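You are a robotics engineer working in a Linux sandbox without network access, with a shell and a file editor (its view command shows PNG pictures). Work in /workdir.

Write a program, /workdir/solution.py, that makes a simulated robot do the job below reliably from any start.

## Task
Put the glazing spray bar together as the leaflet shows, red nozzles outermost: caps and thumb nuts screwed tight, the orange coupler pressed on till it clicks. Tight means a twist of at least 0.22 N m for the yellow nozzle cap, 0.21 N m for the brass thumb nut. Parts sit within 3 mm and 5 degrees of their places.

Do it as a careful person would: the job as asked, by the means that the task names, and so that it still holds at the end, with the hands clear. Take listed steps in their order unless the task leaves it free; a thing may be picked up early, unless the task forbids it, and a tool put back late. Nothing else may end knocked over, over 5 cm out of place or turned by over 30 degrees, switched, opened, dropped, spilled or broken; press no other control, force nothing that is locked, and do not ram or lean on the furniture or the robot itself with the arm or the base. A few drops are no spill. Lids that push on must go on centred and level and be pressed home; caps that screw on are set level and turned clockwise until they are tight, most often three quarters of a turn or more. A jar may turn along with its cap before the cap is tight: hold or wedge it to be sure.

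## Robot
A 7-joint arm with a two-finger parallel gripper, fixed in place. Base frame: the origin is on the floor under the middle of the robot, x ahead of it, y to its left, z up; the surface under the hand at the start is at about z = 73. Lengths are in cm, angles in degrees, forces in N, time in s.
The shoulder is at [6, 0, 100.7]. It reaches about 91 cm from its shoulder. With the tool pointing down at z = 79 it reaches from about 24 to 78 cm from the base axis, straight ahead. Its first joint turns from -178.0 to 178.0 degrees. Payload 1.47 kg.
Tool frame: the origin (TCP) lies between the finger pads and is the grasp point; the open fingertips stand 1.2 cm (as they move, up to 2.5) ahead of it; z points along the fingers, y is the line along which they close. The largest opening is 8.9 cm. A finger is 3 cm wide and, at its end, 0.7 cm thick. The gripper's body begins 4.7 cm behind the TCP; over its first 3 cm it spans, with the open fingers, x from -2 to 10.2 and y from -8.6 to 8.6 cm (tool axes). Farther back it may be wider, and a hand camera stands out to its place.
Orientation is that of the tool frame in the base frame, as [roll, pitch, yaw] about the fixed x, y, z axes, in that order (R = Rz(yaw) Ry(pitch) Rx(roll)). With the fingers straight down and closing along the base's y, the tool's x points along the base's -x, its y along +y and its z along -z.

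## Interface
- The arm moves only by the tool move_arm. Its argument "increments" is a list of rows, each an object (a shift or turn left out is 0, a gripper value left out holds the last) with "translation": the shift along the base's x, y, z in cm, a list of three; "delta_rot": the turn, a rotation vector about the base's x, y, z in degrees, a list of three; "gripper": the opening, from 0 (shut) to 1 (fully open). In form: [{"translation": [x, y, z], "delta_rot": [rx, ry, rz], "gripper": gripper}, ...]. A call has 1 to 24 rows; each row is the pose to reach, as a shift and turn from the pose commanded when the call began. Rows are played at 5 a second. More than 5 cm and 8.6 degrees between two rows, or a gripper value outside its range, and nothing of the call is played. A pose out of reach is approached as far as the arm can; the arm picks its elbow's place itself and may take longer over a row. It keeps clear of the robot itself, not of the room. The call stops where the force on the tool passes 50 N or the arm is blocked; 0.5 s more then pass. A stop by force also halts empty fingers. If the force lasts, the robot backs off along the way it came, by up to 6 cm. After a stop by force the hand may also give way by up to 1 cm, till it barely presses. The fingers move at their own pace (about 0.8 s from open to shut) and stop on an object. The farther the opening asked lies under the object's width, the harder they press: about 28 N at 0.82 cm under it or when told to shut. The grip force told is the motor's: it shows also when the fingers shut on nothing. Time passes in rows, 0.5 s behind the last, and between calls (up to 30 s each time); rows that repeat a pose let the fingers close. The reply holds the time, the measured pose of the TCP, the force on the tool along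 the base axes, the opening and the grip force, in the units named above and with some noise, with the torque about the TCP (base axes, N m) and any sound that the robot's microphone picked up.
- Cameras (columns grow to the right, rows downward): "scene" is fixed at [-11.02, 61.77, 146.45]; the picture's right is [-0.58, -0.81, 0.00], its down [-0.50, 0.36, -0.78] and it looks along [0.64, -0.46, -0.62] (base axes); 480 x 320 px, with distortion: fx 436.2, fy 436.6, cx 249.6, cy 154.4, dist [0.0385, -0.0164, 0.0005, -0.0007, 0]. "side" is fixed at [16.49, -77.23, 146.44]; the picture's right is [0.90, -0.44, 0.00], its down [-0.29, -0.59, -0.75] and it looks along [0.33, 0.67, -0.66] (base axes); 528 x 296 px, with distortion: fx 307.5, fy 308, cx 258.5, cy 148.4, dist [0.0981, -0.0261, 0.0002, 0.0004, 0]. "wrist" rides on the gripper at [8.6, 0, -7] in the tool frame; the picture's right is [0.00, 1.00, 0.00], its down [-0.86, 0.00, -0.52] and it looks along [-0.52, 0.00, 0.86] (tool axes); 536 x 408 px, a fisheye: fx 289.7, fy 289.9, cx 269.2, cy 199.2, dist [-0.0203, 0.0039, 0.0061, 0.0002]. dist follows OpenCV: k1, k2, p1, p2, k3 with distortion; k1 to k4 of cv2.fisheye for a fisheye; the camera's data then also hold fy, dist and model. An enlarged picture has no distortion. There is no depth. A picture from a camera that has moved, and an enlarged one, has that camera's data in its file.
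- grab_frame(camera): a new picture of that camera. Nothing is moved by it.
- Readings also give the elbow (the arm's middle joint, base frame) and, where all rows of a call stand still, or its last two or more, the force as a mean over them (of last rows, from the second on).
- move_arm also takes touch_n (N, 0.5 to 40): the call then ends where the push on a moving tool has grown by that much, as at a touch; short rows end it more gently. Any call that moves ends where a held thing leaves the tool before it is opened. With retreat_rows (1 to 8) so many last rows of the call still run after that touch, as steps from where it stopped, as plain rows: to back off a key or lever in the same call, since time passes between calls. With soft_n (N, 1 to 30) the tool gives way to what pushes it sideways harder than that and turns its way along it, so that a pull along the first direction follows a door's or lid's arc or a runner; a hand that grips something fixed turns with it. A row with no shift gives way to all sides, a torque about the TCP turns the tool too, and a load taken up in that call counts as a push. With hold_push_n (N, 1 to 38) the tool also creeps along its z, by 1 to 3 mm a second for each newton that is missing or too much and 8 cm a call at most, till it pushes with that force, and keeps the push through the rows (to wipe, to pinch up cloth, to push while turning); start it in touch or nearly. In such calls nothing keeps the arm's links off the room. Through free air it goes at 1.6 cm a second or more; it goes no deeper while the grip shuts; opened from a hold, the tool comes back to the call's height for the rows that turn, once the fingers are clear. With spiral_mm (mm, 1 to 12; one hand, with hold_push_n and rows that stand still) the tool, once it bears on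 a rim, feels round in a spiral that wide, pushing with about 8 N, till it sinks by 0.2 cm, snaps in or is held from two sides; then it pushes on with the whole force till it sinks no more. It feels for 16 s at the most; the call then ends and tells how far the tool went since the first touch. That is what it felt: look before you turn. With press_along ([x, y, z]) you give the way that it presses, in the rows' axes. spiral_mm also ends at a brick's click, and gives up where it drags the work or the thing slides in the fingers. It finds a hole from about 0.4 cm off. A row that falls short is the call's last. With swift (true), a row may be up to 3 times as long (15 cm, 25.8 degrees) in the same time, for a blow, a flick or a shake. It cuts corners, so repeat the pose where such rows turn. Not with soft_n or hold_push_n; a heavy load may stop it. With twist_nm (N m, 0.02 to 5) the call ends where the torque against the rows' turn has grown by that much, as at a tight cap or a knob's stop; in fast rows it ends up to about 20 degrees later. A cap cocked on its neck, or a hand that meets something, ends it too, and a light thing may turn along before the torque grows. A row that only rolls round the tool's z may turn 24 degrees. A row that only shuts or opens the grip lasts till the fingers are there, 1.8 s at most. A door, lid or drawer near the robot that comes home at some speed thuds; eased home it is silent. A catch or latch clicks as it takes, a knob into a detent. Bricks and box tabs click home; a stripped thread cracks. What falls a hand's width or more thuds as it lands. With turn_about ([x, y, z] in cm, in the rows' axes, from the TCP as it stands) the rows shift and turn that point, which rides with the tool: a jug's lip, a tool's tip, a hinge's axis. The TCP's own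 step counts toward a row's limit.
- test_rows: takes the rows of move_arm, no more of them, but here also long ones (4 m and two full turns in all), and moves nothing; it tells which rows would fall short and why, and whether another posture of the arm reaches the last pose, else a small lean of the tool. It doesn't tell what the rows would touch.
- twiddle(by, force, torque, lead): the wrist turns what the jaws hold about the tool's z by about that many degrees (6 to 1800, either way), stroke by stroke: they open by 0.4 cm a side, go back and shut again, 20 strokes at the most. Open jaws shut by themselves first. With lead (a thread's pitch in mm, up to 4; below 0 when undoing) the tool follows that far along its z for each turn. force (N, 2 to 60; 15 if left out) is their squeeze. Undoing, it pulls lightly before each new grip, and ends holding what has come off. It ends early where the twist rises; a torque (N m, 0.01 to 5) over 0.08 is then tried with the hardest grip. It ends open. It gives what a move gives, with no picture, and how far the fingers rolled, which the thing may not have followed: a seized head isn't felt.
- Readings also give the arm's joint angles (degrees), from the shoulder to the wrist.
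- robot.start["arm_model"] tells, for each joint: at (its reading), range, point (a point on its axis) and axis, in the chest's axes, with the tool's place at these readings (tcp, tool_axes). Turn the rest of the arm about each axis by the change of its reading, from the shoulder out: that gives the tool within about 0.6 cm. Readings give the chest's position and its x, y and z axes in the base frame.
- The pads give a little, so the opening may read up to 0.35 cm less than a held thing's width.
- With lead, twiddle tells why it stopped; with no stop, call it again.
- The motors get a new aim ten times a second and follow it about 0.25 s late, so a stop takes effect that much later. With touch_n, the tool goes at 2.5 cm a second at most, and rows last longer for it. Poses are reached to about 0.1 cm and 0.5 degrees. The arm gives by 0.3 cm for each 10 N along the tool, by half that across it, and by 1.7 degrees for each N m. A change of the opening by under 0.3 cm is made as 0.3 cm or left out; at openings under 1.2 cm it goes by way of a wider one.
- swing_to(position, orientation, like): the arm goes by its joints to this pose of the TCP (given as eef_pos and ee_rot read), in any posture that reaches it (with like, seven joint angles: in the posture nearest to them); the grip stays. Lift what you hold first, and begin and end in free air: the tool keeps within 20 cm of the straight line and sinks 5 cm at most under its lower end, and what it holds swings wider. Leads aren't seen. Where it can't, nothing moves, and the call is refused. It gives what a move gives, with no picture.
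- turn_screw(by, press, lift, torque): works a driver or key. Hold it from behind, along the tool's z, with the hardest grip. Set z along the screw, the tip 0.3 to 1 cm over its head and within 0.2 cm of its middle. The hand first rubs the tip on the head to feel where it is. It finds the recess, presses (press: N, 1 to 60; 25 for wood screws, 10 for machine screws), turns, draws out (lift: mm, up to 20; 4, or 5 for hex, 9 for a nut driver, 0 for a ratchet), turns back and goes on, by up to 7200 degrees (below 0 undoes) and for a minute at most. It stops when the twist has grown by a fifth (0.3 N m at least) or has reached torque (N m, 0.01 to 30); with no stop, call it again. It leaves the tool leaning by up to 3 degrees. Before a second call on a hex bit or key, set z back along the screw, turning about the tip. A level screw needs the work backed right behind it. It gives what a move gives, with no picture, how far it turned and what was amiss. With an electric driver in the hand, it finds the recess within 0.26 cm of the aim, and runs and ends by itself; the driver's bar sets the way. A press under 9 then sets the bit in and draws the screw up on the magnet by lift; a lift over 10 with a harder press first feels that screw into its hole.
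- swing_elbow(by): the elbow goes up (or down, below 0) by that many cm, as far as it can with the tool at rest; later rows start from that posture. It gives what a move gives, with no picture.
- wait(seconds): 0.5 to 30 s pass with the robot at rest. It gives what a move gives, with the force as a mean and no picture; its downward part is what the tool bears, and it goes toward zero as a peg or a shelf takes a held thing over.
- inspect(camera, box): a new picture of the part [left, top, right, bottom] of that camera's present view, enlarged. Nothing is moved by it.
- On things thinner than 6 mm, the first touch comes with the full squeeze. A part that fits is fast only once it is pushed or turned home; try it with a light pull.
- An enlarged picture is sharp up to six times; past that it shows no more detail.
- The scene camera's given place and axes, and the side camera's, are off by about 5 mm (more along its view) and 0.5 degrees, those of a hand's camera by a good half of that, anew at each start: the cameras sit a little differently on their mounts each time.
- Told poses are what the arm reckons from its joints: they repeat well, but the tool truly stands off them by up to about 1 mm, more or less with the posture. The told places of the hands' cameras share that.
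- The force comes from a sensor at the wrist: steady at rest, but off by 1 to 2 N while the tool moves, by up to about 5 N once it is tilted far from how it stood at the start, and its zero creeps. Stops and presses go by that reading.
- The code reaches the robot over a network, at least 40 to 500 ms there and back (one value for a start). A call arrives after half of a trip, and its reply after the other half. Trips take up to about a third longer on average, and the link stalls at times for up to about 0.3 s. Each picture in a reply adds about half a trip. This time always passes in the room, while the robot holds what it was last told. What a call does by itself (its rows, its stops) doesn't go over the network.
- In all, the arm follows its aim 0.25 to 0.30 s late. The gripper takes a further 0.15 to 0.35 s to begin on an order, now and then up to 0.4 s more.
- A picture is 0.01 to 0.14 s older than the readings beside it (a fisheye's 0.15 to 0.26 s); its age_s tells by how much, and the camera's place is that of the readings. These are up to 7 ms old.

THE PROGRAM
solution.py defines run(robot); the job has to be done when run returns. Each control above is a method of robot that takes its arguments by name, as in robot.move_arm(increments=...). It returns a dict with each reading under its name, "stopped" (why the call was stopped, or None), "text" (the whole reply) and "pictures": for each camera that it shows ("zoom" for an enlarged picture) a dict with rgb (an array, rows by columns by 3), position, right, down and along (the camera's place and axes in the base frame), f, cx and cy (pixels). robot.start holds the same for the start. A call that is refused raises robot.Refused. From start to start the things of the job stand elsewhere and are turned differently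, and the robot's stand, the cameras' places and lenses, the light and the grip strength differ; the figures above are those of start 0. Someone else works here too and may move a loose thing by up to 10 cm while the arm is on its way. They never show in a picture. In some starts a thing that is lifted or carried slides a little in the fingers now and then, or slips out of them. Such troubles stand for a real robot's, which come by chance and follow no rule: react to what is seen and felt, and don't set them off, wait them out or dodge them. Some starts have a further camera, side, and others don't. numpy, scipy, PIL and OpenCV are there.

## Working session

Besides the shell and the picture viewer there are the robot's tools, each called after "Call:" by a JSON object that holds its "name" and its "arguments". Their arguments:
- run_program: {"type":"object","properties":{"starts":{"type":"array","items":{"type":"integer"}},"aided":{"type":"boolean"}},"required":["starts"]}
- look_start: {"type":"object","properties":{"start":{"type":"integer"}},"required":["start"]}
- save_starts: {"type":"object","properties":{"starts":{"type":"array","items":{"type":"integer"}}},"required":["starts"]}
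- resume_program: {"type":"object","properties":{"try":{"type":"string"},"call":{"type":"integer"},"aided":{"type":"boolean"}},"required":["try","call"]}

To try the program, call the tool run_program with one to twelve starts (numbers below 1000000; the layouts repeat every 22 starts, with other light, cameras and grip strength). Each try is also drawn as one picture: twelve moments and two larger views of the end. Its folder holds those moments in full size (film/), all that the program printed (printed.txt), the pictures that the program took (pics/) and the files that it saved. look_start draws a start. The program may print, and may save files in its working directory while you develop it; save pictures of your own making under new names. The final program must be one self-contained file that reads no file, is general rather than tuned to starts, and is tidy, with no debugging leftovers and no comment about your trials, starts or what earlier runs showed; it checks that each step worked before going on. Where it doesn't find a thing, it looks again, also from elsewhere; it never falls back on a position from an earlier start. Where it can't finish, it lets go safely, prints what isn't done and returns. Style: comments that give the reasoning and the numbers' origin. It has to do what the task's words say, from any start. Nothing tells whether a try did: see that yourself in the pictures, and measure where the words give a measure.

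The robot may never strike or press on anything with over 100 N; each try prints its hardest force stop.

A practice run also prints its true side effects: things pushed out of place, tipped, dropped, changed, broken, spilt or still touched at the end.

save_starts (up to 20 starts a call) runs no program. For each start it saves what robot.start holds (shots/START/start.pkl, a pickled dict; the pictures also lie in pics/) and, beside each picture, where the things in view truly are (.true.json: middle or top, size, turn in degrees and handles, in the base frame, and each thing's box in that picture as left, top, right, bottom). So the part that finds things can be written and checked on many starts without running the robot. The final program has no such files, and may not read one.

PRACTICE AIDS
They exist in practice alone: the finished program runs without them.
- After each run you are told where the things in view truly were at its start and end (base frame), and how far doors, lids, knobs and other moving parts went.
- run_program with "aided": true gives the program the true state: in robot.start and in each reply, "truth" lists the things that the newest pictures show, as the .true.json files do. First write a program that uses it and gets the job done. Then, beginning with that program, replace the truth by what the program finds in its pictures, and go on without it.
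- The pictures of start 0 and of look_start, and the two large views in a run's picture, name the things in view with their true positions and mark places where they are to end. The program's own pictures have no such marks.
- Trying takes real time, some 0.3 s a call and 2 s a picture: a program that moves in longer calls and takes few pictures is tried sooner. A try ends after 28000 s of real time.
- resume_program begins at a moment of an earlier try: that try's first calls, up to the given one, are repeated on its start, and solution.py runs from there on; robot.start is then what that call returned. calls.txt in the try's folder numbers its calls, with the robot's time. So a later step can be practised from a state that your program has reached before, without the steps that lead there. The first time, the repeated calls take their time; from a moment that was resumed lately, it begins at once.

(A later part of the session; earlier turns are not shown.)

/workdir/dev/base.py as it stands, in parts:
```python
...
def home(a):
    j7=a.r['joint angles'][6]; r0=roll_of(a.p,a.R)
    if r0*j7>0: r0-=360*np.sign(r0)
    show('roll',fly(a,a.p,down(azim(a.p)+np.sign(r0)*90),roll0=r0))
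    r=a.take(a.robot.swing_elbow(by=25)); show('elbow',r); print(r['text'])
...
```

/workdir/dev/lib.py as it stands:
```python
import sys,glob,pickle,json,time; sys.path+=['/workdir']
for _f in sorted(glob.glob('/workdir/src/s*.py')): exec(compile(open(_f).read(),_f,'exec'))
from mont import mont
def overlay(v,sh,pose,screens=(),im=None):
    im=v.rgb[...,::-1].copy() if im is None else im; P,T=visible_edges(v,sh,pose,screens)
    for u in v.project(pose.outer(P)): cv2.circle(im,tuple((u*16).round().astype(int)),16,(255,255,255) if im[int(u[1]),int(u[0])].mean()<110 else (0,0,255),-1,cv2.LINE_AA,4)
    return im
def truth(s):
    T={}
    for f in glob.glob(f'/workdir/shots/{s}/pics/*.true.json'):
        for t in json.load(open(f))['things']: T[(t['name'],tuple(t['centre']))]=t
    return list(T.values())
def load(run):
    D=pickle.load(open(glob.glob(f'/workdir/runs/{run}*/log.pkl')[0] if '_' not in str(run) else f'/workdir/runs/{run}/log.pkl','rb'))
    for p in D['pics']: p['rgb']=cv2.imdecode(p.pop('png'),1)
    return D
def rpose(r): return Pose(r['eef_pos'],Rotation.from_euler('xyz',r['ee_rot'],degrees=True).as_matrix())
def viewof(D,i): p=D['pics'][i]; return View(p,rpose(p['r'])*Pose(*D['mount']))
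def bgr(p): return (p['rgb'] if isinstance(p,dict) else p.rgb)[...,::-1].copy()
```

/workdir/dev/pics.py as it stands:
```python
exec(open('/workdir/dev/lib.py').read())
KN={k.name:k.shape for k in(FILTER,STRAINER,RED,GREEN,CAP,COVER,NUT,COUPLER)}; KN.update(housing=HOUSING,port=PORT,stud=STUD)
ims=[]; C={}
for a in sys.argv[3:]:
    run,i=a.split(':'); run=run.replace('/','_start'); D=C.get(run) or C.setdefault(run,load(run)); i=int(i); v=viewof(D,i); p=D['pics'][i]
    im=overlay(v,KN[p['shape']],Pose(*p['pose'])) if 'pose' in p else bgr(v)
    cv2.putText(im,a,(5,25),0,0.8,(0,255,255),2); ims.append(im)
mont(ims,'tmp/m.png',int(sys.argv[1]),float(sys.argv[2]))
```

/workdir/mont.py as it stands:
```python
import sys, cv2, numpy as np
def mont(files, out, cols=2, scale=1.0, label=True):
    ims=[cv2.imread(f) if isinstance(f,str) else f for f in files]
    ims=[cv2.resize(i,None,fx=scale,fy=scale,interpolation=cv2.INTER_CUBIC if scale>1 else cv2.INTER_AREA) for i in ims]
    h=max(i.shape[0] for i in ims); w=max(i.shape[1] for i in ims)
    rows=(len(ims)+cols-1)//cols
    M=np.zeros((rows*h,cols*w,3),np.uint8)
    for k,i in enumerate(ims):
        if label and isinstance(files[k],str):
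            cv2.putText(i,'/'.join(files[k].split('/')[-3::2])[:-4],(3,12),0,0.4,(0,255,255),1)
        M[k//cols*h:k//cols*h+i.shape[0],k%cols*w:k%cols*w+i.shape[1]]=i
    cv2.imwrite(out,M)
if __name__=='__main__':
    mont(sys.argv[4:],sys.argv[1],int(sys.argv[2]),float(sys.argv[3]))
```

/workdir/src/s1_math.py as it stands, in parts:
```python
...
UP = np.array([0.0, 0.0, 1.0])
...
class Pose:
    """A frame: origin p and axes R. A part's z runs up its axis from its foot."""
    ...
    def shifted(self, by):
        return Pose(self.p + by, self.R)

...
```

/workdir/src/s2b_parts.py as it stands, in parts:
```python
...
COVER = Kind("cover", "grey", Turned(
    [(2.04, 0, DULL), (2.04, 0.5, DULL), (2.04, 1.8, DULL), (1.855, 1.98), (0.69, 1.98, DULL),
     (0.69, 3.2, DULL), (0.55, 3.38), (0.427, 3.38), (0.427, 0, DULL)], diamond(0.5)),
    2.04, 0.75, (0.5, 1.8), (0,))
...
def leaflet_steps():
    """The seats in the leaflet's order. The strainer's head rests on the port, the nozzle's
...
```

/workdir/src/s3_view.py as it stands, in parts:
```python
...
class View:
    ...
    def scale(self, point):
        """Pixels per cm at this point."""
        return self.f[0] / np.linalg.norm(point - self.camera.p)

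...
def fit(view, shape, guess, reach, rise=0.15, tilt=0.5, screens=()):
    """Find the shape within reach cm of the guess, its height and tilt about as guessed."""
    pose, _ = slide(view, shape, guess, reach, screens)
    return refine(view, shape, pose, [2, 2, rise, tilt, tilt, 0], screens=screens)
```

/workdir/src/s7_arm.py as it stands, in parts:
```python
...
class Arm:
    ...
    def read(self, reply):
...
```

Call:
{"name": "run_program", "arguments": {"starts": [0,1,3,5,6,8]}}

```text
start 0: the program ran to its end; ended at 1851 s after 1169 calls; force stops 0; side effects: none; picture: runs/021_start0/film.png
truly, at the start (base frame, cm): steel spray bar middle [57.9, -0.5, 76.8], turned -91.0 degrees; blue strainer middle [70.3, 36.4, 74.3], turned 7.0 degrees; red nozzle middle [71.6, 17.5, 74.0], turned -19.0 degrees; blue strainer middle [57.4, 19.9, 74.3], turned -125.0 degrees; green nozzle middle [38.3, 16.5, 74.2], turned 154.0 degrees; blue strainer middle [55.3, 52.4, 74.3], turned 43.0 degrees; green nozzle middle [46.9, -1.6, 74.2], turned 128.0 degrees; blue strainer middle [69.4, 9.6, 74.3], turned -125.0 degrees; red nozzle middle [64.9, 48.3, 74.0], turned -91.0 degrees; white filter middle [45.3, -10.6, 74.7], turned 99.0 degrees; filter cover middle [47.8, -24.8, 74.7], turned -84.0 degrees; yellow nozzle cap middle [45.8, 38.4, 74.4], turned -18.0 degrees; yellow nozzle cap middle [46.2, 7.3, 74.4], turned 161.0 degrees; yellow nozzle cap middle [47.1, 27.2, 74.4], turned 74.0 degrees; yellow nozzle cap middle [82.4, 18.1, 74.4], turned 37.0 degrees; brass thumb nut middle [58.8, -48.5, 73.9], turned -142.0 degrees
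truly, at the end (base frame, cm): steel spray bar middle [57.9, -0.5, 76.8], turned -91.0 degrees; blue strainer middle [57.9, -6.3, 79.5], turned 105.0 degrees; red nozzle middle [71.6, 17.5, 74.0], turned -19.0 degrees; blue strainer middle [36.5, -17.7, 73.9], turned -84.0 degrees; green nozzle middle [38.3, 16.5, 74.2], turned 154.0 degrees; blue strainer middle [55.3, 52.4, 74.3], turned 43.0 degrees; green nozzle middle [46.9, -1.6, 74.2], turned 128.0 degrees; blue strainer middle [69.4, 9.6, 74.3], turned -125.0 degrees; red nozzle middle [64.9, 48.3, 74.0], turned -91.0 degrees; white filter middle [57.7, -14.7, 79.2], turned -1.0 degrees; filter cover middle [41.5, -30.5, 74.7], turned -85.0 degrees; yellow nozzle cap middle [45.8, 38.4, 74.4], turned -18.0 degrees; yellow nozzle cap middle [46.2, 7.3, 74.4], turned 161.0 degrees; yellow nozzle cap middle [47.1, 27.2, 74.4], turned 74.0 degrees; yellow nozzle cap middle [82.4, 18.1, 74.4], turned 37.0 degrees; brass thumb nut middle [58.8, -48.5, 73.9], turned -142.0 degrees
Setback: test drop.
Setback: test drop.
Setback: no place to look from.
Setback: no place to look from.
Setback: no place to look from.
Setback: no place to look from.
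Setback: no place to look from.
Setback: no place to look from.
Setback: no place to look from.
Setback: no place to look from.
Setback: no place to look from.
Setback: no place to look from.
Setback: no place to look from.
Setback: no place to look from.
GAVE UP blue strainer
Setback: no place to look from.
Setback: no place to look from.
Setback: no place to look from.
Setback: no place to look from.
Setback: no place to look from.
Setback: no place to look from.
Setback: no place to look from.
Setback: no place to look from.
Setback: no place to look from.
Setback: no place to look from.
Setback: no place to look from.
Setback: no place to look from.
Setback: no place to look from.
GAVE UP blue strainer
Setback: no place to look from.
Setback: no place to look from.
Setback: no place to look from.
Setback: no place to look from.
Setback: no place to look from.
Setback: no place to look from.
Setback: no place to look from.
Setback: no place to look from.
Setback: no place to look from.
Setback: no place to look from.
Setback: no place to look from.
Setback: no place to look from.
Setback: no place to look from.
GAVE UP blue strainer
Not done: red nozzle, yellow cap, cover, brass nut, brass nut, orange coupler.

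start 1: the program ran to its end; ended at 1890 s after 1203 calls; force stops 0; side effects: none; picture: runs/021_start1/film.png
truly, at the start (base frame, cm): steel spray bar middle [42.3, -1.7, 76.8], turned 94.0 degrees; blue strainer middle [59.1, 51.2, 74.3], turned 105.0 degrees; red nozzle middle [65.0, 21.6, 74.0], turned -139.0 degrees; blue strainer middle [51.0, 50.6, 74.3], turned 149.0 degrees; green nozzle middle [31.4, 39.7, 74.2], turned 60.0 degrees; blue strainer middle [34.4, 49.1, 74.3], turned 19.0 degrees; green nozzle middle [51.4, 27.1, 74.2], turned 152.0 degrees; blue strainer middle [36.2, 26.9, 74.3], turned 165.0 degrees; red nozzle middle [63.9, 25.4, 74.0], turned 101.0 degrees; white filter middle [68.8, -36.8, 74.7], turned 128.0 degrees; filter cover middle [50.6, -29.6, 74.7], turned 5.0 degrees; yellow nozzle cap middle [52.4, 58.1, 74.4], turned 10.0 degrees; yellow nozzle cap middle [41.8, 35.5, 74.4], turned 139.0 degrees; yellow nozzle cap middle [37.0, 19.5, 74.4], turned -93.0 degrees; yellow nozzle cap middle [57.1, 7.7, 74.4], turned 83.0 degrees; brass thumb nut middle [38.1, -25.8, 73.9], turned 109.0 degrees
truly, at the end (base frame, cm): steel spray bar middle [42.3, -1.7, 76.8], turned 94.0 degrees; blue strainer middle [41.8, 4.0, 79.5], turned -157.0 degrees; red nozzle middle [65.0, 21.6, 74.0], turned -139.0 degrees; blue strainer middle [61.6, 23.7, 73.9], turned -21.0 degrees; green nozzle middle [31.4, 39.7, 74.2], turned 60.0 degrees; blue strainer middle [42.4, -2.5, 79.5], turned -45.0 degrees; green nozzle middle [51.4, 27.1, 74.2], turned 152.0 degrees; blue strainer middle [36.2, 26.9, 74.3], turned 165.0 degrees; red nozzle middle [63.9, 25.4, 74.0], turned 101.0 degrees; white filter middle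 [41.2, 12.5, 79.1], turned -54.0 degrees; filter cover middle [50.6, -29.6, 74.7], turned 5.0 degrees; yellow nozzle cap middle [52.4, 58.1, 74.4], turned 10.0 degrees; yellow nozzle cap middle [41.8, 35.5, 74.4], turned 139.0 degrees; yellow nozzle cap middle [37.0, 19.5, 74.4], turned -93.0 degrees; yellow nozzle cap middle [57.1, 7.7, 74.4], turned 83.0 degrees; brass thumb nut middle [38.1, -25.8, 73.9], turned 109.0 degrees
Setback: test drop.
Setback: test drop.
Setback: no place to look from.
Setback: no place to look from.
Setback: no place to look from.
Setback: no place to look from.
Setback: no place to look from.
Setback: no place to look from.
Setback: no place to look from.
Setback: no place to look from.
Setback: no place to look from.
Setback: no place to look from.
Setback: no place to look from.
Setback: no place to look from.
GAVE UP blue strainer
Setback: no place to look from.
Setback: no place to look from.
Setback: no place to look from.
Setback: no place to look from.
Setback: no place to look from.
Setback: no place to look from.
Setback: no place to look from.
Setback: no place to look from.
Setback: no place to look from.
Setback: no place to look from.
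Setback: no place to look from.
Setback: no place to look from.
Setback: no place to look from.
GAVE UP blue strainer
Setback: no place to look from.
Setback: no place to look from.
Setback: no place to look from.
Setback: no place to look from.
Setback: no place to look from.
Setback: no place to look from.
Setback: no place to look from.
Setback: no place to look from.
Setback: no place to look from.
Setback: no place to look from.
Setback: no place to look from.
Setback: no place to look from.
Setback: no place to look from.
GAVE UP red nozzle
Not done: green nozzle, yellow cap, cover, brass nut, brass nut, orange coupler.

start 3: the program ran to its end; ended at 6812 s after 4479 calls; force stops 0; side effects: spray filter on the floor; picture: runs/021_start3/film.png
truly, at the start (base frame, cm): steel spray bar middle [37.7, 38.7, 76.8], turned -45.0 degrees; blue strainer middle [4.3, 59.7, 74.3], turned -139.0 degrees; red nozzle middle [-3.6, 68.7, 74.0], turned 107.0 degrees; blue strainer middle [29.2, 70.7, 74.3], turned -100.0 degrees; green nozzle middle [25.0, 73.7, 74.2], turned -96.0 degrees; blue strainer middle [55.8, 39.3, 74.3], turned -77.0 degrees; green nozzle middle [4.4, 50.8, 74.2], turned 96.0 degrees; blue strainer middle [13.2, 35.8, 74.3], turned 18.0 degrees; red nozzle middle [6.7, 54.1, 74.0], turned -30.0 degrees; white filter middle [58.4, 30.6, 74.7], turned -16.0 degrees; filter cover middle [47.0, 14.1, 74.7], turned -23.0 degrees; yellow nozzle cap middle [1.5, 63.9, 74.4], turned -136.0 degrees; yellow nozzle cap middle [14.6, 45.4, 74.4], turned 34.0 degrees; yellow nozzle cap middle [16.7, 79.9, 74.4], turned 7.0 degrees; yellow nozzle cap middle [21.6, 26.6, 74.4], turned -96.0 degrees; brass thumb nut middle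 [69.5, 26.7, 73.9], turned 77.0 degrees
truly, at the end (base frame, cm): steel spray bar middle [37.7, 38.7, 76.8], turned -45.0 degrees; blue strainer middle [37.2, 39.3, 79.5], turned 92.0 degrees; red nozzle middle [41.8, 34.7, 81.3], turned 53.0 degrees; blue strainer middle [41.7, 34.7, 79.5], turned -115.0 degrees; green nozzle middle [37.2, 39.3, 81.5], turned -87.0 degrees; blue strainer middle [32.6, 43.9, 79.5], turned -113.0 degrees; green nozzle middle [32.6, 43.9, 81.5], turned 38.0 degrees; blue strainer middle [28.0, 48.5, 79.5], turned 34.0 degrees; red nozzle middle [28.0, 48.5, 81.3], turned 90.0 degrees; white filter middle [110.5, 7.5, 1.6], turned -36.0 degrees; filter cover middle [44.8, 15.1, 74.6], turned 82.0 degrees; yellow nozzle cap middle [32.5, 43.8, 80.2], turned 44.0 degrees; yellow nozzle cap middle [27.9, 48.4, 80.2], turned 90.0 degrees; yellow nozzle cap middle [41.7, 34.6, 80.2], turned 99.0 degrees; yellow nozzle cap middle [37.1, 39.2, 80.2], turned -35.0 degrees; brass thumb nut middle [52.0, 32.9, 80.5], turned 84.0 degrees
 up.
Setback: the white filter isn't where it was.
Setback: no white filter was found that could be picked up.
Setback: the white filter isn't where it was.
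Setback: no white filter was found that could be picked up.
Setback: the white filter isn't where it was.
Setback: the white filter isn't where it was.
Setback: no white filter was found that could be picked up.
Setback: no white filter was found that could be picked up.
Setback: the white filter isn't where it was.
Setback: no white filter was found that could be picked up.
GAVE UP white filter
Setback: test drop.
Setback: test drop.
Setback: test drop.
Setback: test drop.
Setback: test drop.
Setback: the arm refused a move.
Setback: the yellow cap slipped out of the fingers.
Setback: test drop.
Setback: test drop.
Setback: the brass nut slipped out of the fingers.
Setback: the brass nut doesn't sit right.
Setback: test drop.
Setback: test drop.
Setback: the orange coupler's seat isn't as expected.
Setback: the fingers missed the cover.
Setback: the fingers missed the cover.
Setback: the fingers missed the cover.
Setback: the orange coupler's seat isn't as expected.
Setback: the orange coupler's seat isn't as expected.
Setback: the orange coupler's seat isn't as expected.
Setback: the fingers missed the cover.
Setback: the orange coupler's seat isn't as expected.
Setback: the orange coupler's seat isn't as expected.
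Setback: the orange coupler's seat isn't as expected.
Setback: the orange coupler's seat isn't as expected.
Setback: the orange coupler's seat isn't as expected.
Setback: the orange coupler's seat isn't as expected.
Setback: the orange coupler's seat isn't as expected.
Setback: the fingers missed the cover.
Setback: the fingers missed the cover.
Setback: the orange coupler's seat isn't as expected.
Setback: the orange coupler's seat isn't as expected.
Setback: the orange coupler's seat isn't as expected.
Setback: the fingers missed the cover.
Setback: the orange coupler's seat isn't as expected.
Setback: the orange coupler's seat isn't as expected.
Setback: the orange coupler's seat isn't as expected.
Setback: the fingers missed the cover.
Setback: the orange coupler's seat isn't as expected.
Setback: the orange coupler's seat isn't as expected.
Setback: the orange coupler's seat isn't as expected.
Setback: the orange coupler's seat isn't as expected.
Setback: the orange coupler's seat isn't as expected.
Setback: the fingers missed the cover.
GAVE UP cover
Not done: cover, orange coupler.

start 5: the program ran to its end; ended at 1666 s after 1102 calls; force stops 0; side effects: none; picture: runs/021_start5/film.png
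truly, at the start (base frame, cm): steel spray bar middle [49.0, -4.3, 76.8], turned -90.0 degrees; blue strainer middle [36.6, 8.1, 74.3], turned -62.0 degrees; red nozzle middle [36.6, -0.7, 74.0], turned -118.0 degrees; blue strainer middle [30.4, 31.9, 74.3], turned 160.0 degrees; green nozzle middle [55.9, 15.4, 74.2], turned -127.0 degrees; blue strainer middle [64.7, 27.8, 74.3], turned 89.0 degrees; green nozzle middle [34.7, 17.4, 74.2], turned -117.0 degrees; blue strainer middle [58.6, 32.7, 74.3], turned 144.0 degrees; red nozzle middle [37.4, 43.7, 74.0], turned 129.0 degrees; white filter middle [28.7, -29.5, 74.7], turned 137.0 degrees; filter cover middle [51.0, -45.4, 74.7], turned 143.0 degrees; yellow nozzle cap middle [27.6, 23.7, 74.4], turned -101.0 degrees; yellow nozzle cap middle [35.2, 34.7, 74.4], turned 83.0 degrees; yellow nozzle cap middle [37.2, 24.3, 74.4], turned 92.0 degrees; yellow nozzle cap middle [30.6, -0.3, 74.4], turned 55.0 degrees; brass thumb nut middle [45.6, -33.3, 73.9], turned -11.0 degrees
truly, at the end (base frame, cm): steel spray bar middle [49.0, -4.3, 76.8], turned -90.0 degrees; blue strainer middle [36.6, 8.1, 74.3], turned -62.0 degrees; red nozzle middle [36.6, -0.7, 74.0], turned -118.0 degrees; blue strainer middle [46.0, -10.7, 73.9], turned -59.0 degrees; green nozzle middle [55.9, 15.4, 74.2], turned -127.0 degrees; blue strainer middle [64.7, 27.8, 74.3], turned 89.0 degrees; green nozzle middle [34.7, 17.4, 74.2], turned -117.0 degrees; blue strainer middle [58.6, 32.7, 74.3], turned 144.0 degrees; red nozzle middle [37.4, 43.7, 74.0], turned 129.0 degrees; white filter middle [49.1, -18.5, 79.1], turned -81.0 degrees; filter cover middle [51.0, -45.4, 74.7], turned 143.0 degrees; yellow nozzle cap middle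 [27.6, 23.7, 74.4], turned -101.0 degrees; yellow nozzle cap middle [35.2, 34.7, 74.4], turned 83.0 degrees; yellow nozzle cap middle [37.2, 24.3, 74.4], turned 92.0 degrees; yellow nozzle cap middle [30.6, -0.3, 74.4], turned 55.0 degrees; brass thumb nut middle [45.6, -33.3, 73.9], turned -11.0 degrees
Setback: test drop.
Setback: test drop.
Setback: no place to look from.
Setback: no place to look from.
Setback: no place to look from.
Setback: no place to look from.
Setback: no place to look from.
Setback: no place to look from.
Setback: no place to look from.
Setback: no place to look from.
Setback: no place to look from.
Setback: no place to look from.
Setback: no place to look from.
Setback: no place to look from.
GAVE UP blue strainer
Setback: no place to look from.
Setback: no place to look from.
Setback: no place to look from.
Setback: no place to look from.
Setback: no place to look from.
Setback: no place to look from.
Setback: no place to look from.
Setback: no place to look from.
Setback: no place to look from.
Setback: no place to look from.
Setback: no place to look from.
Setback: no place to look from.
Setback: no place to look from.
GAVE UP blue strainer
Setback: no place to look from.
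Setback: no place to look from.
Setback: no place to look from.
Setback: no place to look from.
Setback: no place to look from.
Setback: no place to look from.
Setback: no place to look from.
Setback: no place to look from.
Setback: no place to look from.
Setback: no place to look from.
Setback: no place to look from.
Setback: no place to look from.
Setback: no place to look from.
GAVE UP blue strainer
Not done: blue strainer, red nozzle, yellow cap, cover, brass nut, brass nut, orange coupler.

start 6: the program ran to its end; ended at 2217 s after 1245 calls; force stops 0; side effects: none; picture: runs/021_start6/film.png
truly, at the start (base frame, cm): steel spray bar middle [54.6, -2.1, 76.8], turned -92.0 degrees; blue strainer middle [53.0, 48.0, 74.3], turned 179.0 degrees; red nozzle middle [31.5, 38.5, 74.0], turned -123.0 degrees; blue strainer middle [42.2, 28.3, 74.3], turned 173.0 degrees; green nozzle middle [36.6, 35.3, 74.2], turned 12.0 degrees; blue strainer middle [66.0, 42.3, 74.3], turned -72.0 degrees; green nozzle middle [62.4, 20.5, 74.2], turned 55.0 degrees; blue strainer middle [69.8, 35.7, 74.3], turned -13.0 degrees; red nozzle middle [59.3, 38.1, 75.8], turned -171.0 degrees; white filter middle [57.4, -39.2, 74.7], turned -65.0 degrees; filter cover middle [73.3, -26.4, 74.7], turned -152.0 degrees; yellow nozzle cap middle [46.5, 38.7, 74.4], turned 113.0 degrees; yellow nozzle cap middle [47.6, 48.4, 74.4], turned -57.0 degrees; yellow nozzle cap middle [34.1, -2.3, 74.4], turned -53.0 degrees; yellow nozzle cap middle [35.6, 6.6, 74.4], turned 115.0 degrees; brass thumb nut middle [38.1, -11.1, 73.9], turned 91.0 degrees
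truly, at the end (base frame, cm): steel spray bar middle [54.6, -2.1, 76.8], turned -92.0 degrees; blue strainer middle [54.7, -1.3, 79.5], turned 124.0 degrees; red nozzle middle [31.5, 38.5, 74.0], turned -123.0 degrees; blue strainer middle [55.2, 11.7, 79.5], turned 170.0 degrees; green nozzle middle [36.6, 35.3, 74.2], turned 12.0 degrees; blue strainer middle [54.4, -7.8, 79.5], turned 13.0 degrees; green nozzle middle [62.4, 20.5, 74.2], turned 55.0 degrees; blue strainer middle [55.0, 5.2, 79.5], turned -25.0 degrees; red nozzle middle [47.6, 2.9, 73.9], turned -152.0 degrees; white filter middle [54.2, -16.2, 79.4], turned -119.0 degrees; filter cover middle [73.3, -26.4, 74.7], turned -152.0 degrees; yellow nozzle cap middle [46.5, 38.7, 74.4], turned 113.0 degrees; yellow nozzle cap middle [47.6, 48.4, 74.4], turned -57.0 degrees; yellow nozzle cap middle [34.1, -2.3, 74.4], turned -53.0 degrees; yellow nozzle cap middle [35.6, 6.6, 74.4], turned 115.0 degrees; brass thumb nut middle [38.1, -11.1, 73.9], turned 91.0 degrees
Setback: test drop.
Setback: test drop.
Setback: no place to look from.
Setback: no place to look from.
Setback: no place to look from.
Setback: no place to look from.
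Setback: no place to look from.
Setback: no place to look from.
Setback: no place to look from.
Setback: no place to look from.
Setback: no place to look from.
Setback: no place to look from.
Setback: no place to look from.
Setback: no place to look from.
GAVE UP red nozzle
Setback: no place to look from.
Setback: no place to look from.
Setback: no place to look from.
Setback: no place to look from.
Setback: no place to look from.
Setback: no place to look from.
Setback: no place to look from.
Setback: no place to look from.
Setback: no place to look from.
Setback: no place to look from.
Setback: no place to look from.
Setback: no place to look from.
Setback: no place to look from.
GAVE UP green nozzle
Setback: no place to look from.
Setback: no place to look from.
Setback: no place to look from.
Setback: no place to look from.
Setback: no place to look from.
Setback: no place to look from.
Setback: no place to look from.
Setback: no place to look from.
Setback: no place to look from.
Setback: no place to look from.
Setback: no place to look from.
Setback: no place to look from.
Setback: no place to look from.
GAVE UP green nozzle
Not done: red nozzle, yellow cap, cover, brass nut, brass nut, orange coupler.

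start 8: the program ran to its end; ended at 1629 s after 1128 calls; force stops 0; side effects: none; picture: runs/021_start8/film.png
truly, at the start (base frame, cm): steel spray bar middle [50.4, 5.4, 76.8], turned -6.0 degrees; blue strainer middle [55.5, 17.8, 74.3], turned -60.0 degrees; red nozzle middle [59.2, 56.3, 74.0], turned 84.0 degrees; blue strainer middle [73.6, 36.4, 74.3], turned 101.0 degrees; green nozzle middle [36.6, 22.9, 74.2], turned -141.0 degrees; blue strainer middle [35.4, 34.0, 74.3], turned -128.0 degrees; green nozzle middle [39.4, 57.3, 74.2], turned 34.0 degrees; blue strainer middle [43.4, 35.7, 74.3], turned -7.0 degrees; red nozzle middle [33.5, 58.7, 74.0], turned -35.0 degrees; white filter middle [55.0, -22.5, 74.7], turned -73.0 degrees; filter cover middle [52.8, -11.2, 74.7], turned -69.0 degrees; yellow nozzle cap middle [43.5, 50.3, 74.4], turned 42.0 degrees; yellow nozzle cap middle [67.9, 33.3, 74.4], turned 32.0 degrees; yellow nozzle cap middle [60.3, 27.4, 74.4], turned -162.0 degrees; yellow nozzle cap middle [64.7, 18.5, 74.4], turned 127.0 degrees; brass thumb nut middle [58.8, -35.3, 73.9], turned -130.0 degrees
truly, at the end (base frame, cm): steel spray bar middle [50.4, 5.4, 76.8], turned -6.0 degrees; blue strainer middle [55.5, 17.8, 74.3], turned -60.0 degrees; red nozzle middle [59.2, 56.3, 74.0], turned 84.0 degrees; blue strainer middle [54.5, 8.4, 73.9], turned -30.0 degrees; green nozzle middle [36.6, 22.9, 74.2], turned -141.0 degrees; blue strainer middle [35.4, 34.0, 74.3], turned -128.0 degrees; green nozzle middle [39.4, 57.3, 74.2], turned 34.0 degrees; blue strainer middle [43.4, 35.7, 74.3], turned -7.0 degrees; red nozzle middle [33.5, 58.7, 74.0], turned -35.0 degrees; white filter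 middle [64.5, 3.9, 79.2], turned 93.0 degrees; filter cover middle [52.8, -11.2, 74.7], turned -69.0 degrees; yellow nozzle cap middle [43.5, 50.3, 74.4], turned 42.0 degrees; yellow nozzle cap middle [67.9, 33.3, 74.4], turned 32.0 degrees; yellow nozzle cap middle [60.3, 27.4, 74.4], turned -162.0 degrees; yellow nozzle cap middle [64.7, 18.5, 74.4], turned 127.0 degrees; brass thumb nut middle [58.8, -35.3, 73.9], turned -130.0 degrees
Setback: test drop.
Setback: test drop.
Setback: no place to look from.
Setback: no place to look from.
Setback: no place to look from.
Setback: no place to look from.
Setback: no place to look from.
Setback: no place to look from.
Setback: no place to look from.
Setback: no place to look from.
Setback: no place to look from.
Setback: no place to look from.
Setback: no place to look from.
Setback: no place to look from.
GAVE UP blue strainer
Setback: no place to look from.
Setback: no place to look from.
Setback: no place to look from.
Setback: no place to look from.
Setback: no place to look from.
Setback: no place to look from.
Setback: no place to look from.
Setback: no place to look from.
Setback: no place to look from.
Setback: no place to look from.
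Setback: no place to look from.
Setback: no place to look from.
Setback: no place to look from.
GAVE UP blue strainer
Setback: no place to look from.
Setback: no place to look from.
Setback: no place to look from.
Setback: no place to look from.
Setback: no place to look from.
Setback: no place to look from.
Setback: no place to look from.
Setback: no place to look from.
Setback: no place to look from.
Setback: no place to look from.
Setback: no place to look from.
Setback: no place to look from.
Setback: no place to look from.
GAVE UP blue strainer
Not done: blue strainer, red nozzle, yellow cap, cover, brass nut, brass nut, orange coupler.
```

```bash
cd /workdir && n=$(grep -n "no place" runs/021_start0/log.txt | head -1 | cut -d: -f1); sed -n "$((n-2)),$((n))p" runs/021_start0/log.txt | cut -c1-120; grep -h "CHECK cover" runs/021_start3/log.txt | head -5 | cut -c1-120; grep -h "CHECK cover" runs/018_start*/log.txt | cut -c1-100; echo; for s in 0 1 3 5 6 8; do echo == $s; grep "TESTDROP\|SETBACK\|DRAG\|choose\|CHECK" runs/021_start$s/log.txt | grep -v "choose.*None, 0.0)\|test drop\|no place\|white filter isn\|no white" | cut -c1-130 | head -$([ $s = 3 ] && echo 62 || echo 9) ; done
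```

```text
   #279 pic 62
SURVEY bar [57.69 -14.76 72.97 t0.0 y89] tray [60.95 33.05 72.97 t0.0 y90] leaflet [77.75 -9.30 72.97 t0.0 y4] 16 gre(41
 noway no place to look from
CHECK cover True m 0.575 [-0.08, 0.01, -0.28] 1.474
CHECK cover False m 0.519 [-0.07, 0.11, -0.34] 1.13
CHECK cover False m 0.522 [0.0, 0.14, -0.45] 1.178
CHECK cover False m 0.581 [0.06, 0.08, -0.36] 0.973
CHECK cover True m 0.597 [0.15, 0.05, -0.18] 2.522
CHECK cover True m 0.771 [-0.03, -0.04, 0.05] 0.283
CHECK cover True m 0.799 [0.04, 0.02, -0.05] 0.257
CHECK cover True m 0.823 [0.05, 0.04, -0.08] 0.31
CHECK cover True m 0.765 [0.04, 0.02, -0.04] 0.204
CHECK cover True m 0.839 [-0.02, 0.05, -0.0] 0.513
CHECK cover True m 0.818 [-0.1, -0.03, -0.06] 0.211

== 0
TESTDROP white filter [-2.39, -2.15, 15.69]
CHECK white filter False m 0.203 None None
 choose white filter [-8.15, -3.54, 1.89] 175 ([61.7, -24.0, 76.5], 156, -60, np.float64(3.1), np.float64(4.2), np.float64(-61.756
 choose white filter [-7.88, -3.52, 1.79] 177 ([59.9, -23.4, 75.7], 118, 30, np.float64(3.1), np.float64(4.2), np.float64(26.24338
 choose white filter [-7.89, -3.5, 1.8] 177 ([59.9, -23.4, 75.8], 118, 30, np.float64(3.1), np.float64(4.2), np.float64(26.0817062
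 choose white filter [-12.68, -0.0, 1.7] 92 ([56.1, -27.5, 76.2], 150, -179, np.float64(3.1), np.float64(4.2), np.float64(-61.9704
 choose white filter [-12.29, -0.23, 1.44] 90 ([56.4, -27.1, 76.0], 152, 180, np.float64(3.1), np.float64(4.2), np.float64(-61.900
CHECK white filter True m 0.697 [-0.03, 0.04, -0.0] 0.297
 choose blue strainer [51.24, -11.8, 1.34] 1 ([70.6, 36.5, 77.7], 168, 30, 2.0, 3.1, -12, 0.0) 0.5s
== 1
 choose white filter [51.25, 23.62, 1.73] 0 ([69.0, -36.9, 77.9], 168, 180, 3.1, 4.2, 12, 0.0) 0.5s
TESTDROP white filter [10.23, 3.16, 12.88]
CHECK white filter False m 0.212 None None
 choose white filter [10.57, 6.12, 1.85] 173 ([49.0, 1.8, 76.5], 156, -30, np.float64(3.1), np.float64(4.2), np.float64(-60.346453
 choose white filter [10.43, 6.1, 1.71] 179 ([49.0, 1.9, 76.3], 152, -30, np.float64(3.1), np.float64(4.2), np.float64(-61.7668320
 choose white filter [10.47, 6.11, 1.8] 178 ([49.0, 1.8, 76.4], 152, -30, np.float64(3.1), np.float64(4.2), np.float64(-61.0841816
 choose white filter [59.32, -9.71, 1.62] 91 ([35.3, -48.7, 76.3], 150, -120, np.float64(3.1), np.float64(4.2), np.float64(-60.647
 choose white filter [58.93, -9.63, 1.64] 91 ([35.3, -48.3, 76.3], 148, -120, np.float64(3.1), np.float64(4.2), np.float64(-58.503
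CHECK white filter True m 0.718 [-0.06, -0.09, -0.06] 0.039
== 3
TESTDROP white filter [-1.45, -1.57, 12.22]
CHECK white filter False m 0.185 None None
 choose white filter [-51.53, 6.3, 1.52] 90 ([79.7, -12.2, 76.2], 142, -60, np.float64(3.1), np.float64(4.2), np.float64(-38.0), n
CHECK white filter False m 0.205 None None
 choose white filter [34.14, 26.49, 1.46] 90 ([3.4, 34.6, 75.8], 120, -19, np.float64(3.1), np.float64(4.2), np.float64(30.1117218
CHECK white filter False m 0.205 None None
 choose white filter [-0.33, -3.13, 7.54] 95 ([50.3, 30.6, 82.0], 178, 149, np.float64(3.1), np.float64(3.7), np.float64(-2.0), np
CHECK white filter False m 0.202 None None
CHECK white filter False m 0.189 None None
CHECK white filter False m 0.2 None None
CHECK white filter False m 0.193 None None
 choose white filter [-0.31, -3.15, 7.4] 95 ([50.2, 30.6, 81.9], 178, 149, np.float64(3.1), np.float64(3.7), np.float64(-2.0), np.
CHECK white filter False m 0.197 None None
CHECK white filter False m 0.203 None None
CHECK white filter False m 0.193 None None
CHECK white filter False m 0.183 None None
 choose white filter [-0.33, -3.17, 7.39] 95 ([50.3, 30.6, 81.9], 178, 149, np.float64(3.1), np.float64(3.7), np.float64(-2.0), np
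CHECK white filter False m 0.201 None None
 choose blue strainer [42.9, -16.54, 1.26] 0 ([29.5, 70.8, 77.7], 168, -165, 2.0, 3.1, 12, 0.0) 0.8s
CHECK blue strainer True m 0.785 [0.08, -0.09, -0.04] 0.24
TESTDROP blue strainer [9.37, -5.17, 13.02]
CHECK blue strainer False m 0.386 None None
CHECK blue strainer True m 0.781 [0.04, -0.07, -0.0] 0.227
TESTDROP blue strainer [24.79, 5.29, 15.66]
CHECK blue strainer False m 0.299 None None
 choose blue strainer [13.54, -4.2, 1.29] 179 ([41.6, 42.1, 75.9], 178, 60, np.float64(2.0), np.float64(3.1), np.float64(-2.0), np
 choose blue strainer [13.62, -4.11, 1.3] 178 ([41.5, 42.0, 75.8], 178, 60, np.float64(2.0), np.float64(3.1), np.float64(-2.0), np
 choose blue strainer [13.62, -4.12, 1.32] 177 ([41.5, 42.0, 75.8], 178, 60, np.float64(2.0), np.float64(3.1), np.float64(-2.0), n
 choose blue strainer [-9.76, -3.86, 1.34] 175 ([57.4, 23.0, 75.8], 118, 90, np.float64(2.0), np.float64(3.1), np.float64(23.00088
 choose blue strainer [-9.91, -4.03, 1.35] 178 ([57.6, 23.0, 75.8], 118, 90, np.float64(2.0), np.float64(3.1), np.float64(25.90375
 choose blue strainer [-9.9, -3.86, 1.64] 96 ([57.3, 24.4, 76.4], 178, -21, np.float64(2.0), np.float64(3.1), np.float64(-2.0), np
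 choose blue strainer [-9.87, -4.09, 0.81] 78 ([57.4, 24.6, 75.8], 178, -19, np.float64(2.0), np.float64(3.1), np.float64(-2.0), n
 choose blue strainer [-9.79, -3.84, 0.85] 78 ([57.2, 25.4, 76.1], 164, 100, np.float64(2.0), np.float64(3.1), np.float64(-61.7944
 choose blue strainer [-9.71, -3.72, 0.83] 78 ([57.0, 25.5, 76.1], 160, 103, np.float64(2.0), np.float64(3.1), np.float64(-58.0899
CHECK blue strainer True m 0.748 [0.05, -0.06, -0.04] 0.222
 choose blue strainer [27.77, 18.65, 0.85] 78 ([13.8, 34.7, 76.1], 160, -160, np.float64(2.0), np.float64(3.1), np.float64(-58.246
 choose blue strainer [27.78, 18.64, 0.85] 78 ([13.6, 34.7, 76.2], 148, -160, np.float64(2.0), np.float64(3.1), np.float64(-46.198
CHECK blue strainer True m 0.754 [0.06, -0.05, -0.05] 0.314
CHECK red nozzle True m 0.854 [0.1, -0.12, 0.02] 0.08
 choose green nozzle [47.98, -15.77, 1.06] 1 ([25.2, 74.1, 76.8], 167, -120, 1.3, 2.4, 12, 0.0) 0.8s
 choose green nozzle [47.96, -15.72, 1.1] 1 ([25.1, 74.0, 76.8], 167, -120, 1.3, 2.4, 12, 0.0) 0.8s
TESTDROP green nozzle [14.39, 0.9, 15.77]
CHECK green nozzle False m 0.45 None None
 choose green nozzle [18.84, 7.71, 0.73] 106 ([29.3, 35.5, 75.9], 170, -75, np.float64(2.0), np.float64(3.1), np.float64(-52.89606
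 choose green nozzle [18.87, 7.71, 0.76] 106 ([29.2, 35.5, 75.9], 170, -75, np.float64(2.0), np.float64(3.1), np.float64(-52.53486
 choose green nozzle [-9.88, -3.88, 1.12] 44 ([57.6, 25.2, 76.0], 178, 80, np.float64(2.0), np.float64(3.1), np.float64(-45.707675
 choose green nozzle [-10.42, -3.84, 1.05] 44 ([58.4, 24.8, 75.8], 176, 56, np.float64(2.0), np.float64(3.1), np.float64(-40.02844
 choose green nozzle [-10.44, -3.85, 1.03] 44 ([58.4, 24.8, 75.8], 176, 56, np.float64(2.0), np.float64(3.1), np.float64(-40.13473
CHECK green nozzle True m 0.819 [-0.02, -0.11, 0.02] 0.379
TESTDROP green nozzle [33.91, 8.28, 16.11]
CHECK green nozzle False m 0.462 None None
 choose green nozzle [29.54, 7.24, 0.82] 107 ([21.2, 44.2, 76.0], 165, 30, np.float64(2.5), np.float64(3.6), -15, np.float64(-0.52
 choose green nozzle [29.57, 7.28, 0.81] 107 ([21.2, 44.2, 76.0], 165, 30, np.float64(2.5), np.float64(3.6), -15, np.float64(-0.51
 choose green nozzle [25.61, 13.58, 0.79] 106 ([19.7, 37.9, 75.9], 176, 119, np.float64(2.0), np.float64(3.1), np.float64(-59.0279
 choose green nozzle [25.46, 13.24, 0.74] 106 ([19.9, 37.9, 75.8], 176, 126, np.float64(2.0), np.float64(3.1), np.float64(-58.7549
 choose green nozzle [-9.84, -3.89, 1.15] 43 ([57.6, 25.2, 76.0], 178, 81, np.float64(2.0), np.float64(3.1), np.float64(-44.928326
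 choose green nozzle [-8.83, -5.19, 0.82] 106 ([57.8, 26.8, 75.9], 176, 79, np.float64(2.0), np.float64(3.1), np.float64(-59.05449
 choose green nozzle [-8.87, -5.15, 0.74] 106 ([57.8, 26.8, 75.8], 176, 79, np.float64(2.0), np.float64(3.1), np.float64(-58.99601
 choose green nozzle [-9.76, -3.83, 1.06] 43 ([57.5, 25.2, 75.9], 178, 81, np.float64(2.0), np.float64(3.1), np.float64(-45.234685
 choose green nozzle [-9.7, -3.47, 1.04] 44 ([56.9, 24.8, 76.0], 172, 104, np.float64(2.0), np.float64(3.1), np.float64(-52.098280
 choose green nozzle [-9.69, -3.48, 1.06] 44 ([56.9, 24.8, 76.1], 172, 104, np.float64(2.0), np.float64(3.1), np.float64(-52.00865
CHECK green nozzle True m 0.812 [0.01, -0.09, -0.01] 0.316
== 5
TESTDROP white filter [-3.07, 2.95, 13.92]
CHECK white filter False m 0.211 None None
 choose white filter [-9.97, 16.21, 1.46] 90 ([31.3, -28.4, 76.1], 148, 176, np.float64(3.1), np.float64(4.2), np.float64(-58.0577
 choose white filter [-10.03, 16.15, 1.45] 90 ([31.4, -28.4, 76.0], 148, 176, np.float64(3.1), np.float64(4.2), np.float64(-57.885
CHECK white filter True m 0.679 [0.02, -0.09, -0.14] 0.542
TESTDROP blue strainer [22.82, 5.34, 12.89]
== 6
TESTDROP white filter [-6.88, -1.3, 14.43]
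CHECK white filter False m 0.247 None None
 choose white filter [-1.5, -15.15, 1.33] 92 ([69.3, -18.1, 75.8], 164, -112, np.float64(3.1), np.float64(4.2), np.float64(16.0), 
 choose white filter [-1.55, -15.22, 1.37] 90 ([69.4, -18.2, 76.1], 154, 69, np.float64(3.1), np.float64(4.2), np.float64(-26.0), 
 choose white filter [-1.52, -15.24, 1.44] 90 ([69.4, -18.1, 76.1], 154, 69, np.float64(3.1), np.float64(4.2), np.float64(-26.0), 
 choose white filter [-12.01, -4.6, 1.48] 90 ([59.5, -28.0, 76.1], 152, 20, np.float64(3.1), np.float64(4.2), np.float64(-61.96557
 choose white filter [-12.05, -4.57, 1.37] 90 ([59.4, -28.0, 76.0], 152, 21, np.float64(3.1), np.float64(4.2), np.float64(-61.8457
CHECK white filter True m 0.703 [0.0, -0.06, 0.1] 0.197
 choose blue strainer [58.98, -9.67, 1.28] 0 ([66.2, 42.6, 77.7], 168, 60, 2.0, 3.1, -12, 0.0) 0.5s
== 8
TESTDROP white filter [1.53, 1.43, 12.75]
CHECK white filter False m 0.257 None None
 choose white filter [5.01, -8.86, 1.38] 90 ([60.7, 12.6, 76.0], 172, -74, np.float64(3.1), np.float64(4.2), np.float64(-8.0), np.
 choose white filter [4.97, -8.87, 1.37] 90 ([60.8, 12.6, 76.0], 172, -74, np.float64(3.1), np.float64(4.2), np.float64(-8.0), np.
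 choose white filter [19.59, -18.52, 1.5] 90 ([47.7, 23.2, 76.2], 150, -60, np.float64(3.1), np.float64(4.2), np.float64(-60.17455
 choose white filter [19.72, -18.51, 1.44] 90 ([47.5, 23.2, 76.2], 152, -60, np.float64(3.1), np.float64(4.2), np.float64(-61.9797
CHECK white filter True m 0.676 [0.04, 0.04, -0.07] 0.464
 choose blue strainer [-5.73, -33.25, 1.3] 0 ([73.7, 36.6, 77.9], 160, -105, 2.0, 3.1, 20, 0.0) 1.3s
TESTDROP blue strainer [12.01, -4.6, 13.29]
```

```bash
cd /workdir && L=runs/021_start3/log.txt; grep -n "examine white\|SETBACK\|grabbed white\|put_down" $L | sed -n '2,14p' | cut -c1-150; echo; n=$(grep -n "REFUSED" $L | head -1 | cut -d: -f1); grep -n "REFUSED" $L | cut -c1-140 | head -8; echo; n=$(grep -n "nut doesn't sit" $L | head -1 | cut -d: -f1); head -$n $L | grep "CHECK\|screwed\|sink" | tail -4 | cut -c1-140; echo; grep "sink\|CHECK white" runs/021_start6/log.txt | head -6 | cut -c1-140; grep -h -B9 "CHECK white filter True" runs/018_start*/log.txt | grep "sink\|CHECK" | cut -c1-120
cat > tmp/a.py <<'EOF'
exec(open('dev/lib.py').read())
for run in('021_start3','018_start2','018_start7'):
    D=load(run); B=Pose(*D['bar']); home=B*leaflet_steps()[13].home; n=0
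    for i,p in enumerate(D['pics']):
        if p['tag']=='aim' and p.get('shape')=='cover' and n<5:
            n+=1; v=viewof(D,i); print(run,i,[round(fit(v,COVER.shape,home.shifted(h*UP),0.4,0.25,3)[1],2) for h in(0,0.6,1.3)])
EOF
python3 tmp/a.py
```

```text
74: grabbed white filter hold [-0.01, 0.01, 4.55] tool [58.43 30.57 77.50 t179.8 y-180] after None drop 0.0 w 3.07
79:SETBACK test drop
126: examine white filter [78.44 -12.75 73.05 t0.0 y0] -> white filter [78.85 -10.80 74.57 t89.9 y-61] m 0.47 pic 34 0.6s
129: examine white filter [78.44 -12.75 73.05 t0.0 y0] -> white filter [79.30 -12.45 74.40 t84.0 y-44] m 0.269 pic 35 0.5s
132: examine white filter [78.44 -12.75 73.05 t0.0 y0] -> white filter [79.59 -12.28 74.49 t89.8 y-62] m 0.156 pic 36 0.5s
136: examine white filter [78.85 -10.80 74.57 t89.9 y-61] -> white filter [82.11 -14.65 74.56 t88.3 y135] m 0.165 pic 37 0.5s
140: examine white filter [78.85 -10.80 74.57 t89.9 y-61] -> white filter [77.47 -9.79 74.56 t91.8 y135] m 0.148 pic 38 0.5s
143: examine white filter [78.85 -10.80 74.57 t89.9 y-61] -> white filter [77.05 -10.53 74.55 t92.4 y135] m 0.16 pic 39 0.5s
144:SETBACK the white filter isn't where it was
191: examine white filter [4.32 36.22 73.05 t0.0 y0] -> white filter [6.45 33.54 74.51 t90.1 y-40] m 0.532 pic 53 0.6s
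194: examine white filter [4.32 36.22 73.05 t0.0 y0] -> white filter [1.06 33.95 74.56 t91.7 y-162] m 0.071 pic 54 0.5s
197: examine white filter [4.32 36.22 73.05 t0.0 y0] -> white filter [6.04 33.40 74.50 t88.6 y135] m 0.057 pic 55 0.5s
205:SETBACK no white filter was found that could be picked up

199:   REFUSED swing_to it found no way there; nothing moved
203:   REFUSED swing_to it found no way there; nothing moved
1571:   REFUSED swing_to it found no way there; nothing moved
1576:   REFUSED swing_to it found no way there; nothing moved
1584:   REFUSED swing_to it found no way there; nothing moved

CHECK brass nut False m 0.159 None None
 sink short -0.167 side [-0.01, -0.02] F [0.1, 0.5, 0.4]
 screwed 2157 -2177 Tz 0.32
CHECK brass nut False m 0.453 [-0.1, -0.09, -0.4] 0.781

CHECK white filter False m 0.247 None None
 sink short 0.074 side [0.04, 0.01] F [-2.5, 0.0, 2.9]
CHECK white filter True m 0.703 [0.0, -0.06, 0.1] 0.197
 sink short 0.057 side [0.0, -0.03] F [0.2, -0.2, 0.1]
 sink short 0.046 side [0.04, 0.01] F [0.2, -0.6, -0.1]
 sink short 0.052 side [0.05, -0.0] F [0.0, -0.1, -0.1]
 sink short -0.097 side [0.04, 0.03] F [0.2, -0.3, 0.0]
CHECK white filter True m 0.657 [0.02, -0.03, -0.0] 0.326
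 sink short -0.195 side [-0.02, -0.01] F [0.8, -0.3, 1.1]
CHECK white filter True m 0.717 [0.04, 0.0, -0.24] 0.279
 sink short -0.145 side [0.05, -0.01] F [0.5, 1.8, 4.3]
CHECK white filter True m 0.688 [0.0, -0.05, -0.16] 0.093
 sink short -0.184 side [0.01, -0.03] F [-0.2, 0.4, 1.3]
CHECK white filter True m 0.673 [0.0, 0.01, -0.14] 0.332
 sink short -0.023 side [0.01, -0.01] F [0.4, -0.3, 1.6]
CHECK white filter True m 0.702 [-0.08, -0.03, 0.02] 0.525
 sink short 0.081 side [0.07, 0.01] F [-0.1, -1.5, 2.7]
CHECK white filter True m 0.757 [-0.03, -0.07, 0.02] 0.407
```

```bash
cd /workdir && cat > tmp/a.py <<'EOF'
exec(open('dev/lib.py').read())
for run in('021_start3','018_start2','018_start7','018_start10'):
    D=load(run); B=Pose(*D['bar']); home=B*leaflet_steps()[13].home; n=0
    for i,p in enumerate(D['pics']):
        if p.get('shape')=='cover' and 'kind0' not in p and 'guess' in p and n<6:
            v=viewof(D,i)
            if 268/v.scale(home.p)>5: continue
            n+=1; print(run,i,[round(fit(v,COVER.shape,home.shifted(h*UP),0.4,0.25,3)[1],2) for h in(0,0.6,1.3)])
EOF
python3 tmp/a.py; python3 dev/pics.py 4 0.6 021/3:34 021/3:35 021/3:53 021/3:54
```

```text
021_start3 444 [0.42, 0.4, 0.23]
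021_start3 458 [0.35, 0.25, 0.24]
021_start3 504 [0.41, 0.37, 0.25]
021_start3 528 [0.33, 0.26, 0.26]
021_start3 552 [0.4, 0.23, 0.19]
021_start3 561 [0.21, 0.23, 0.09]
018_start2 127 [0.6, 0.41, 0.25]
018_start7 108 [0.72, 0.41, 0.23]
018_start10 108 [0.64, 0.48, 0.24]
```

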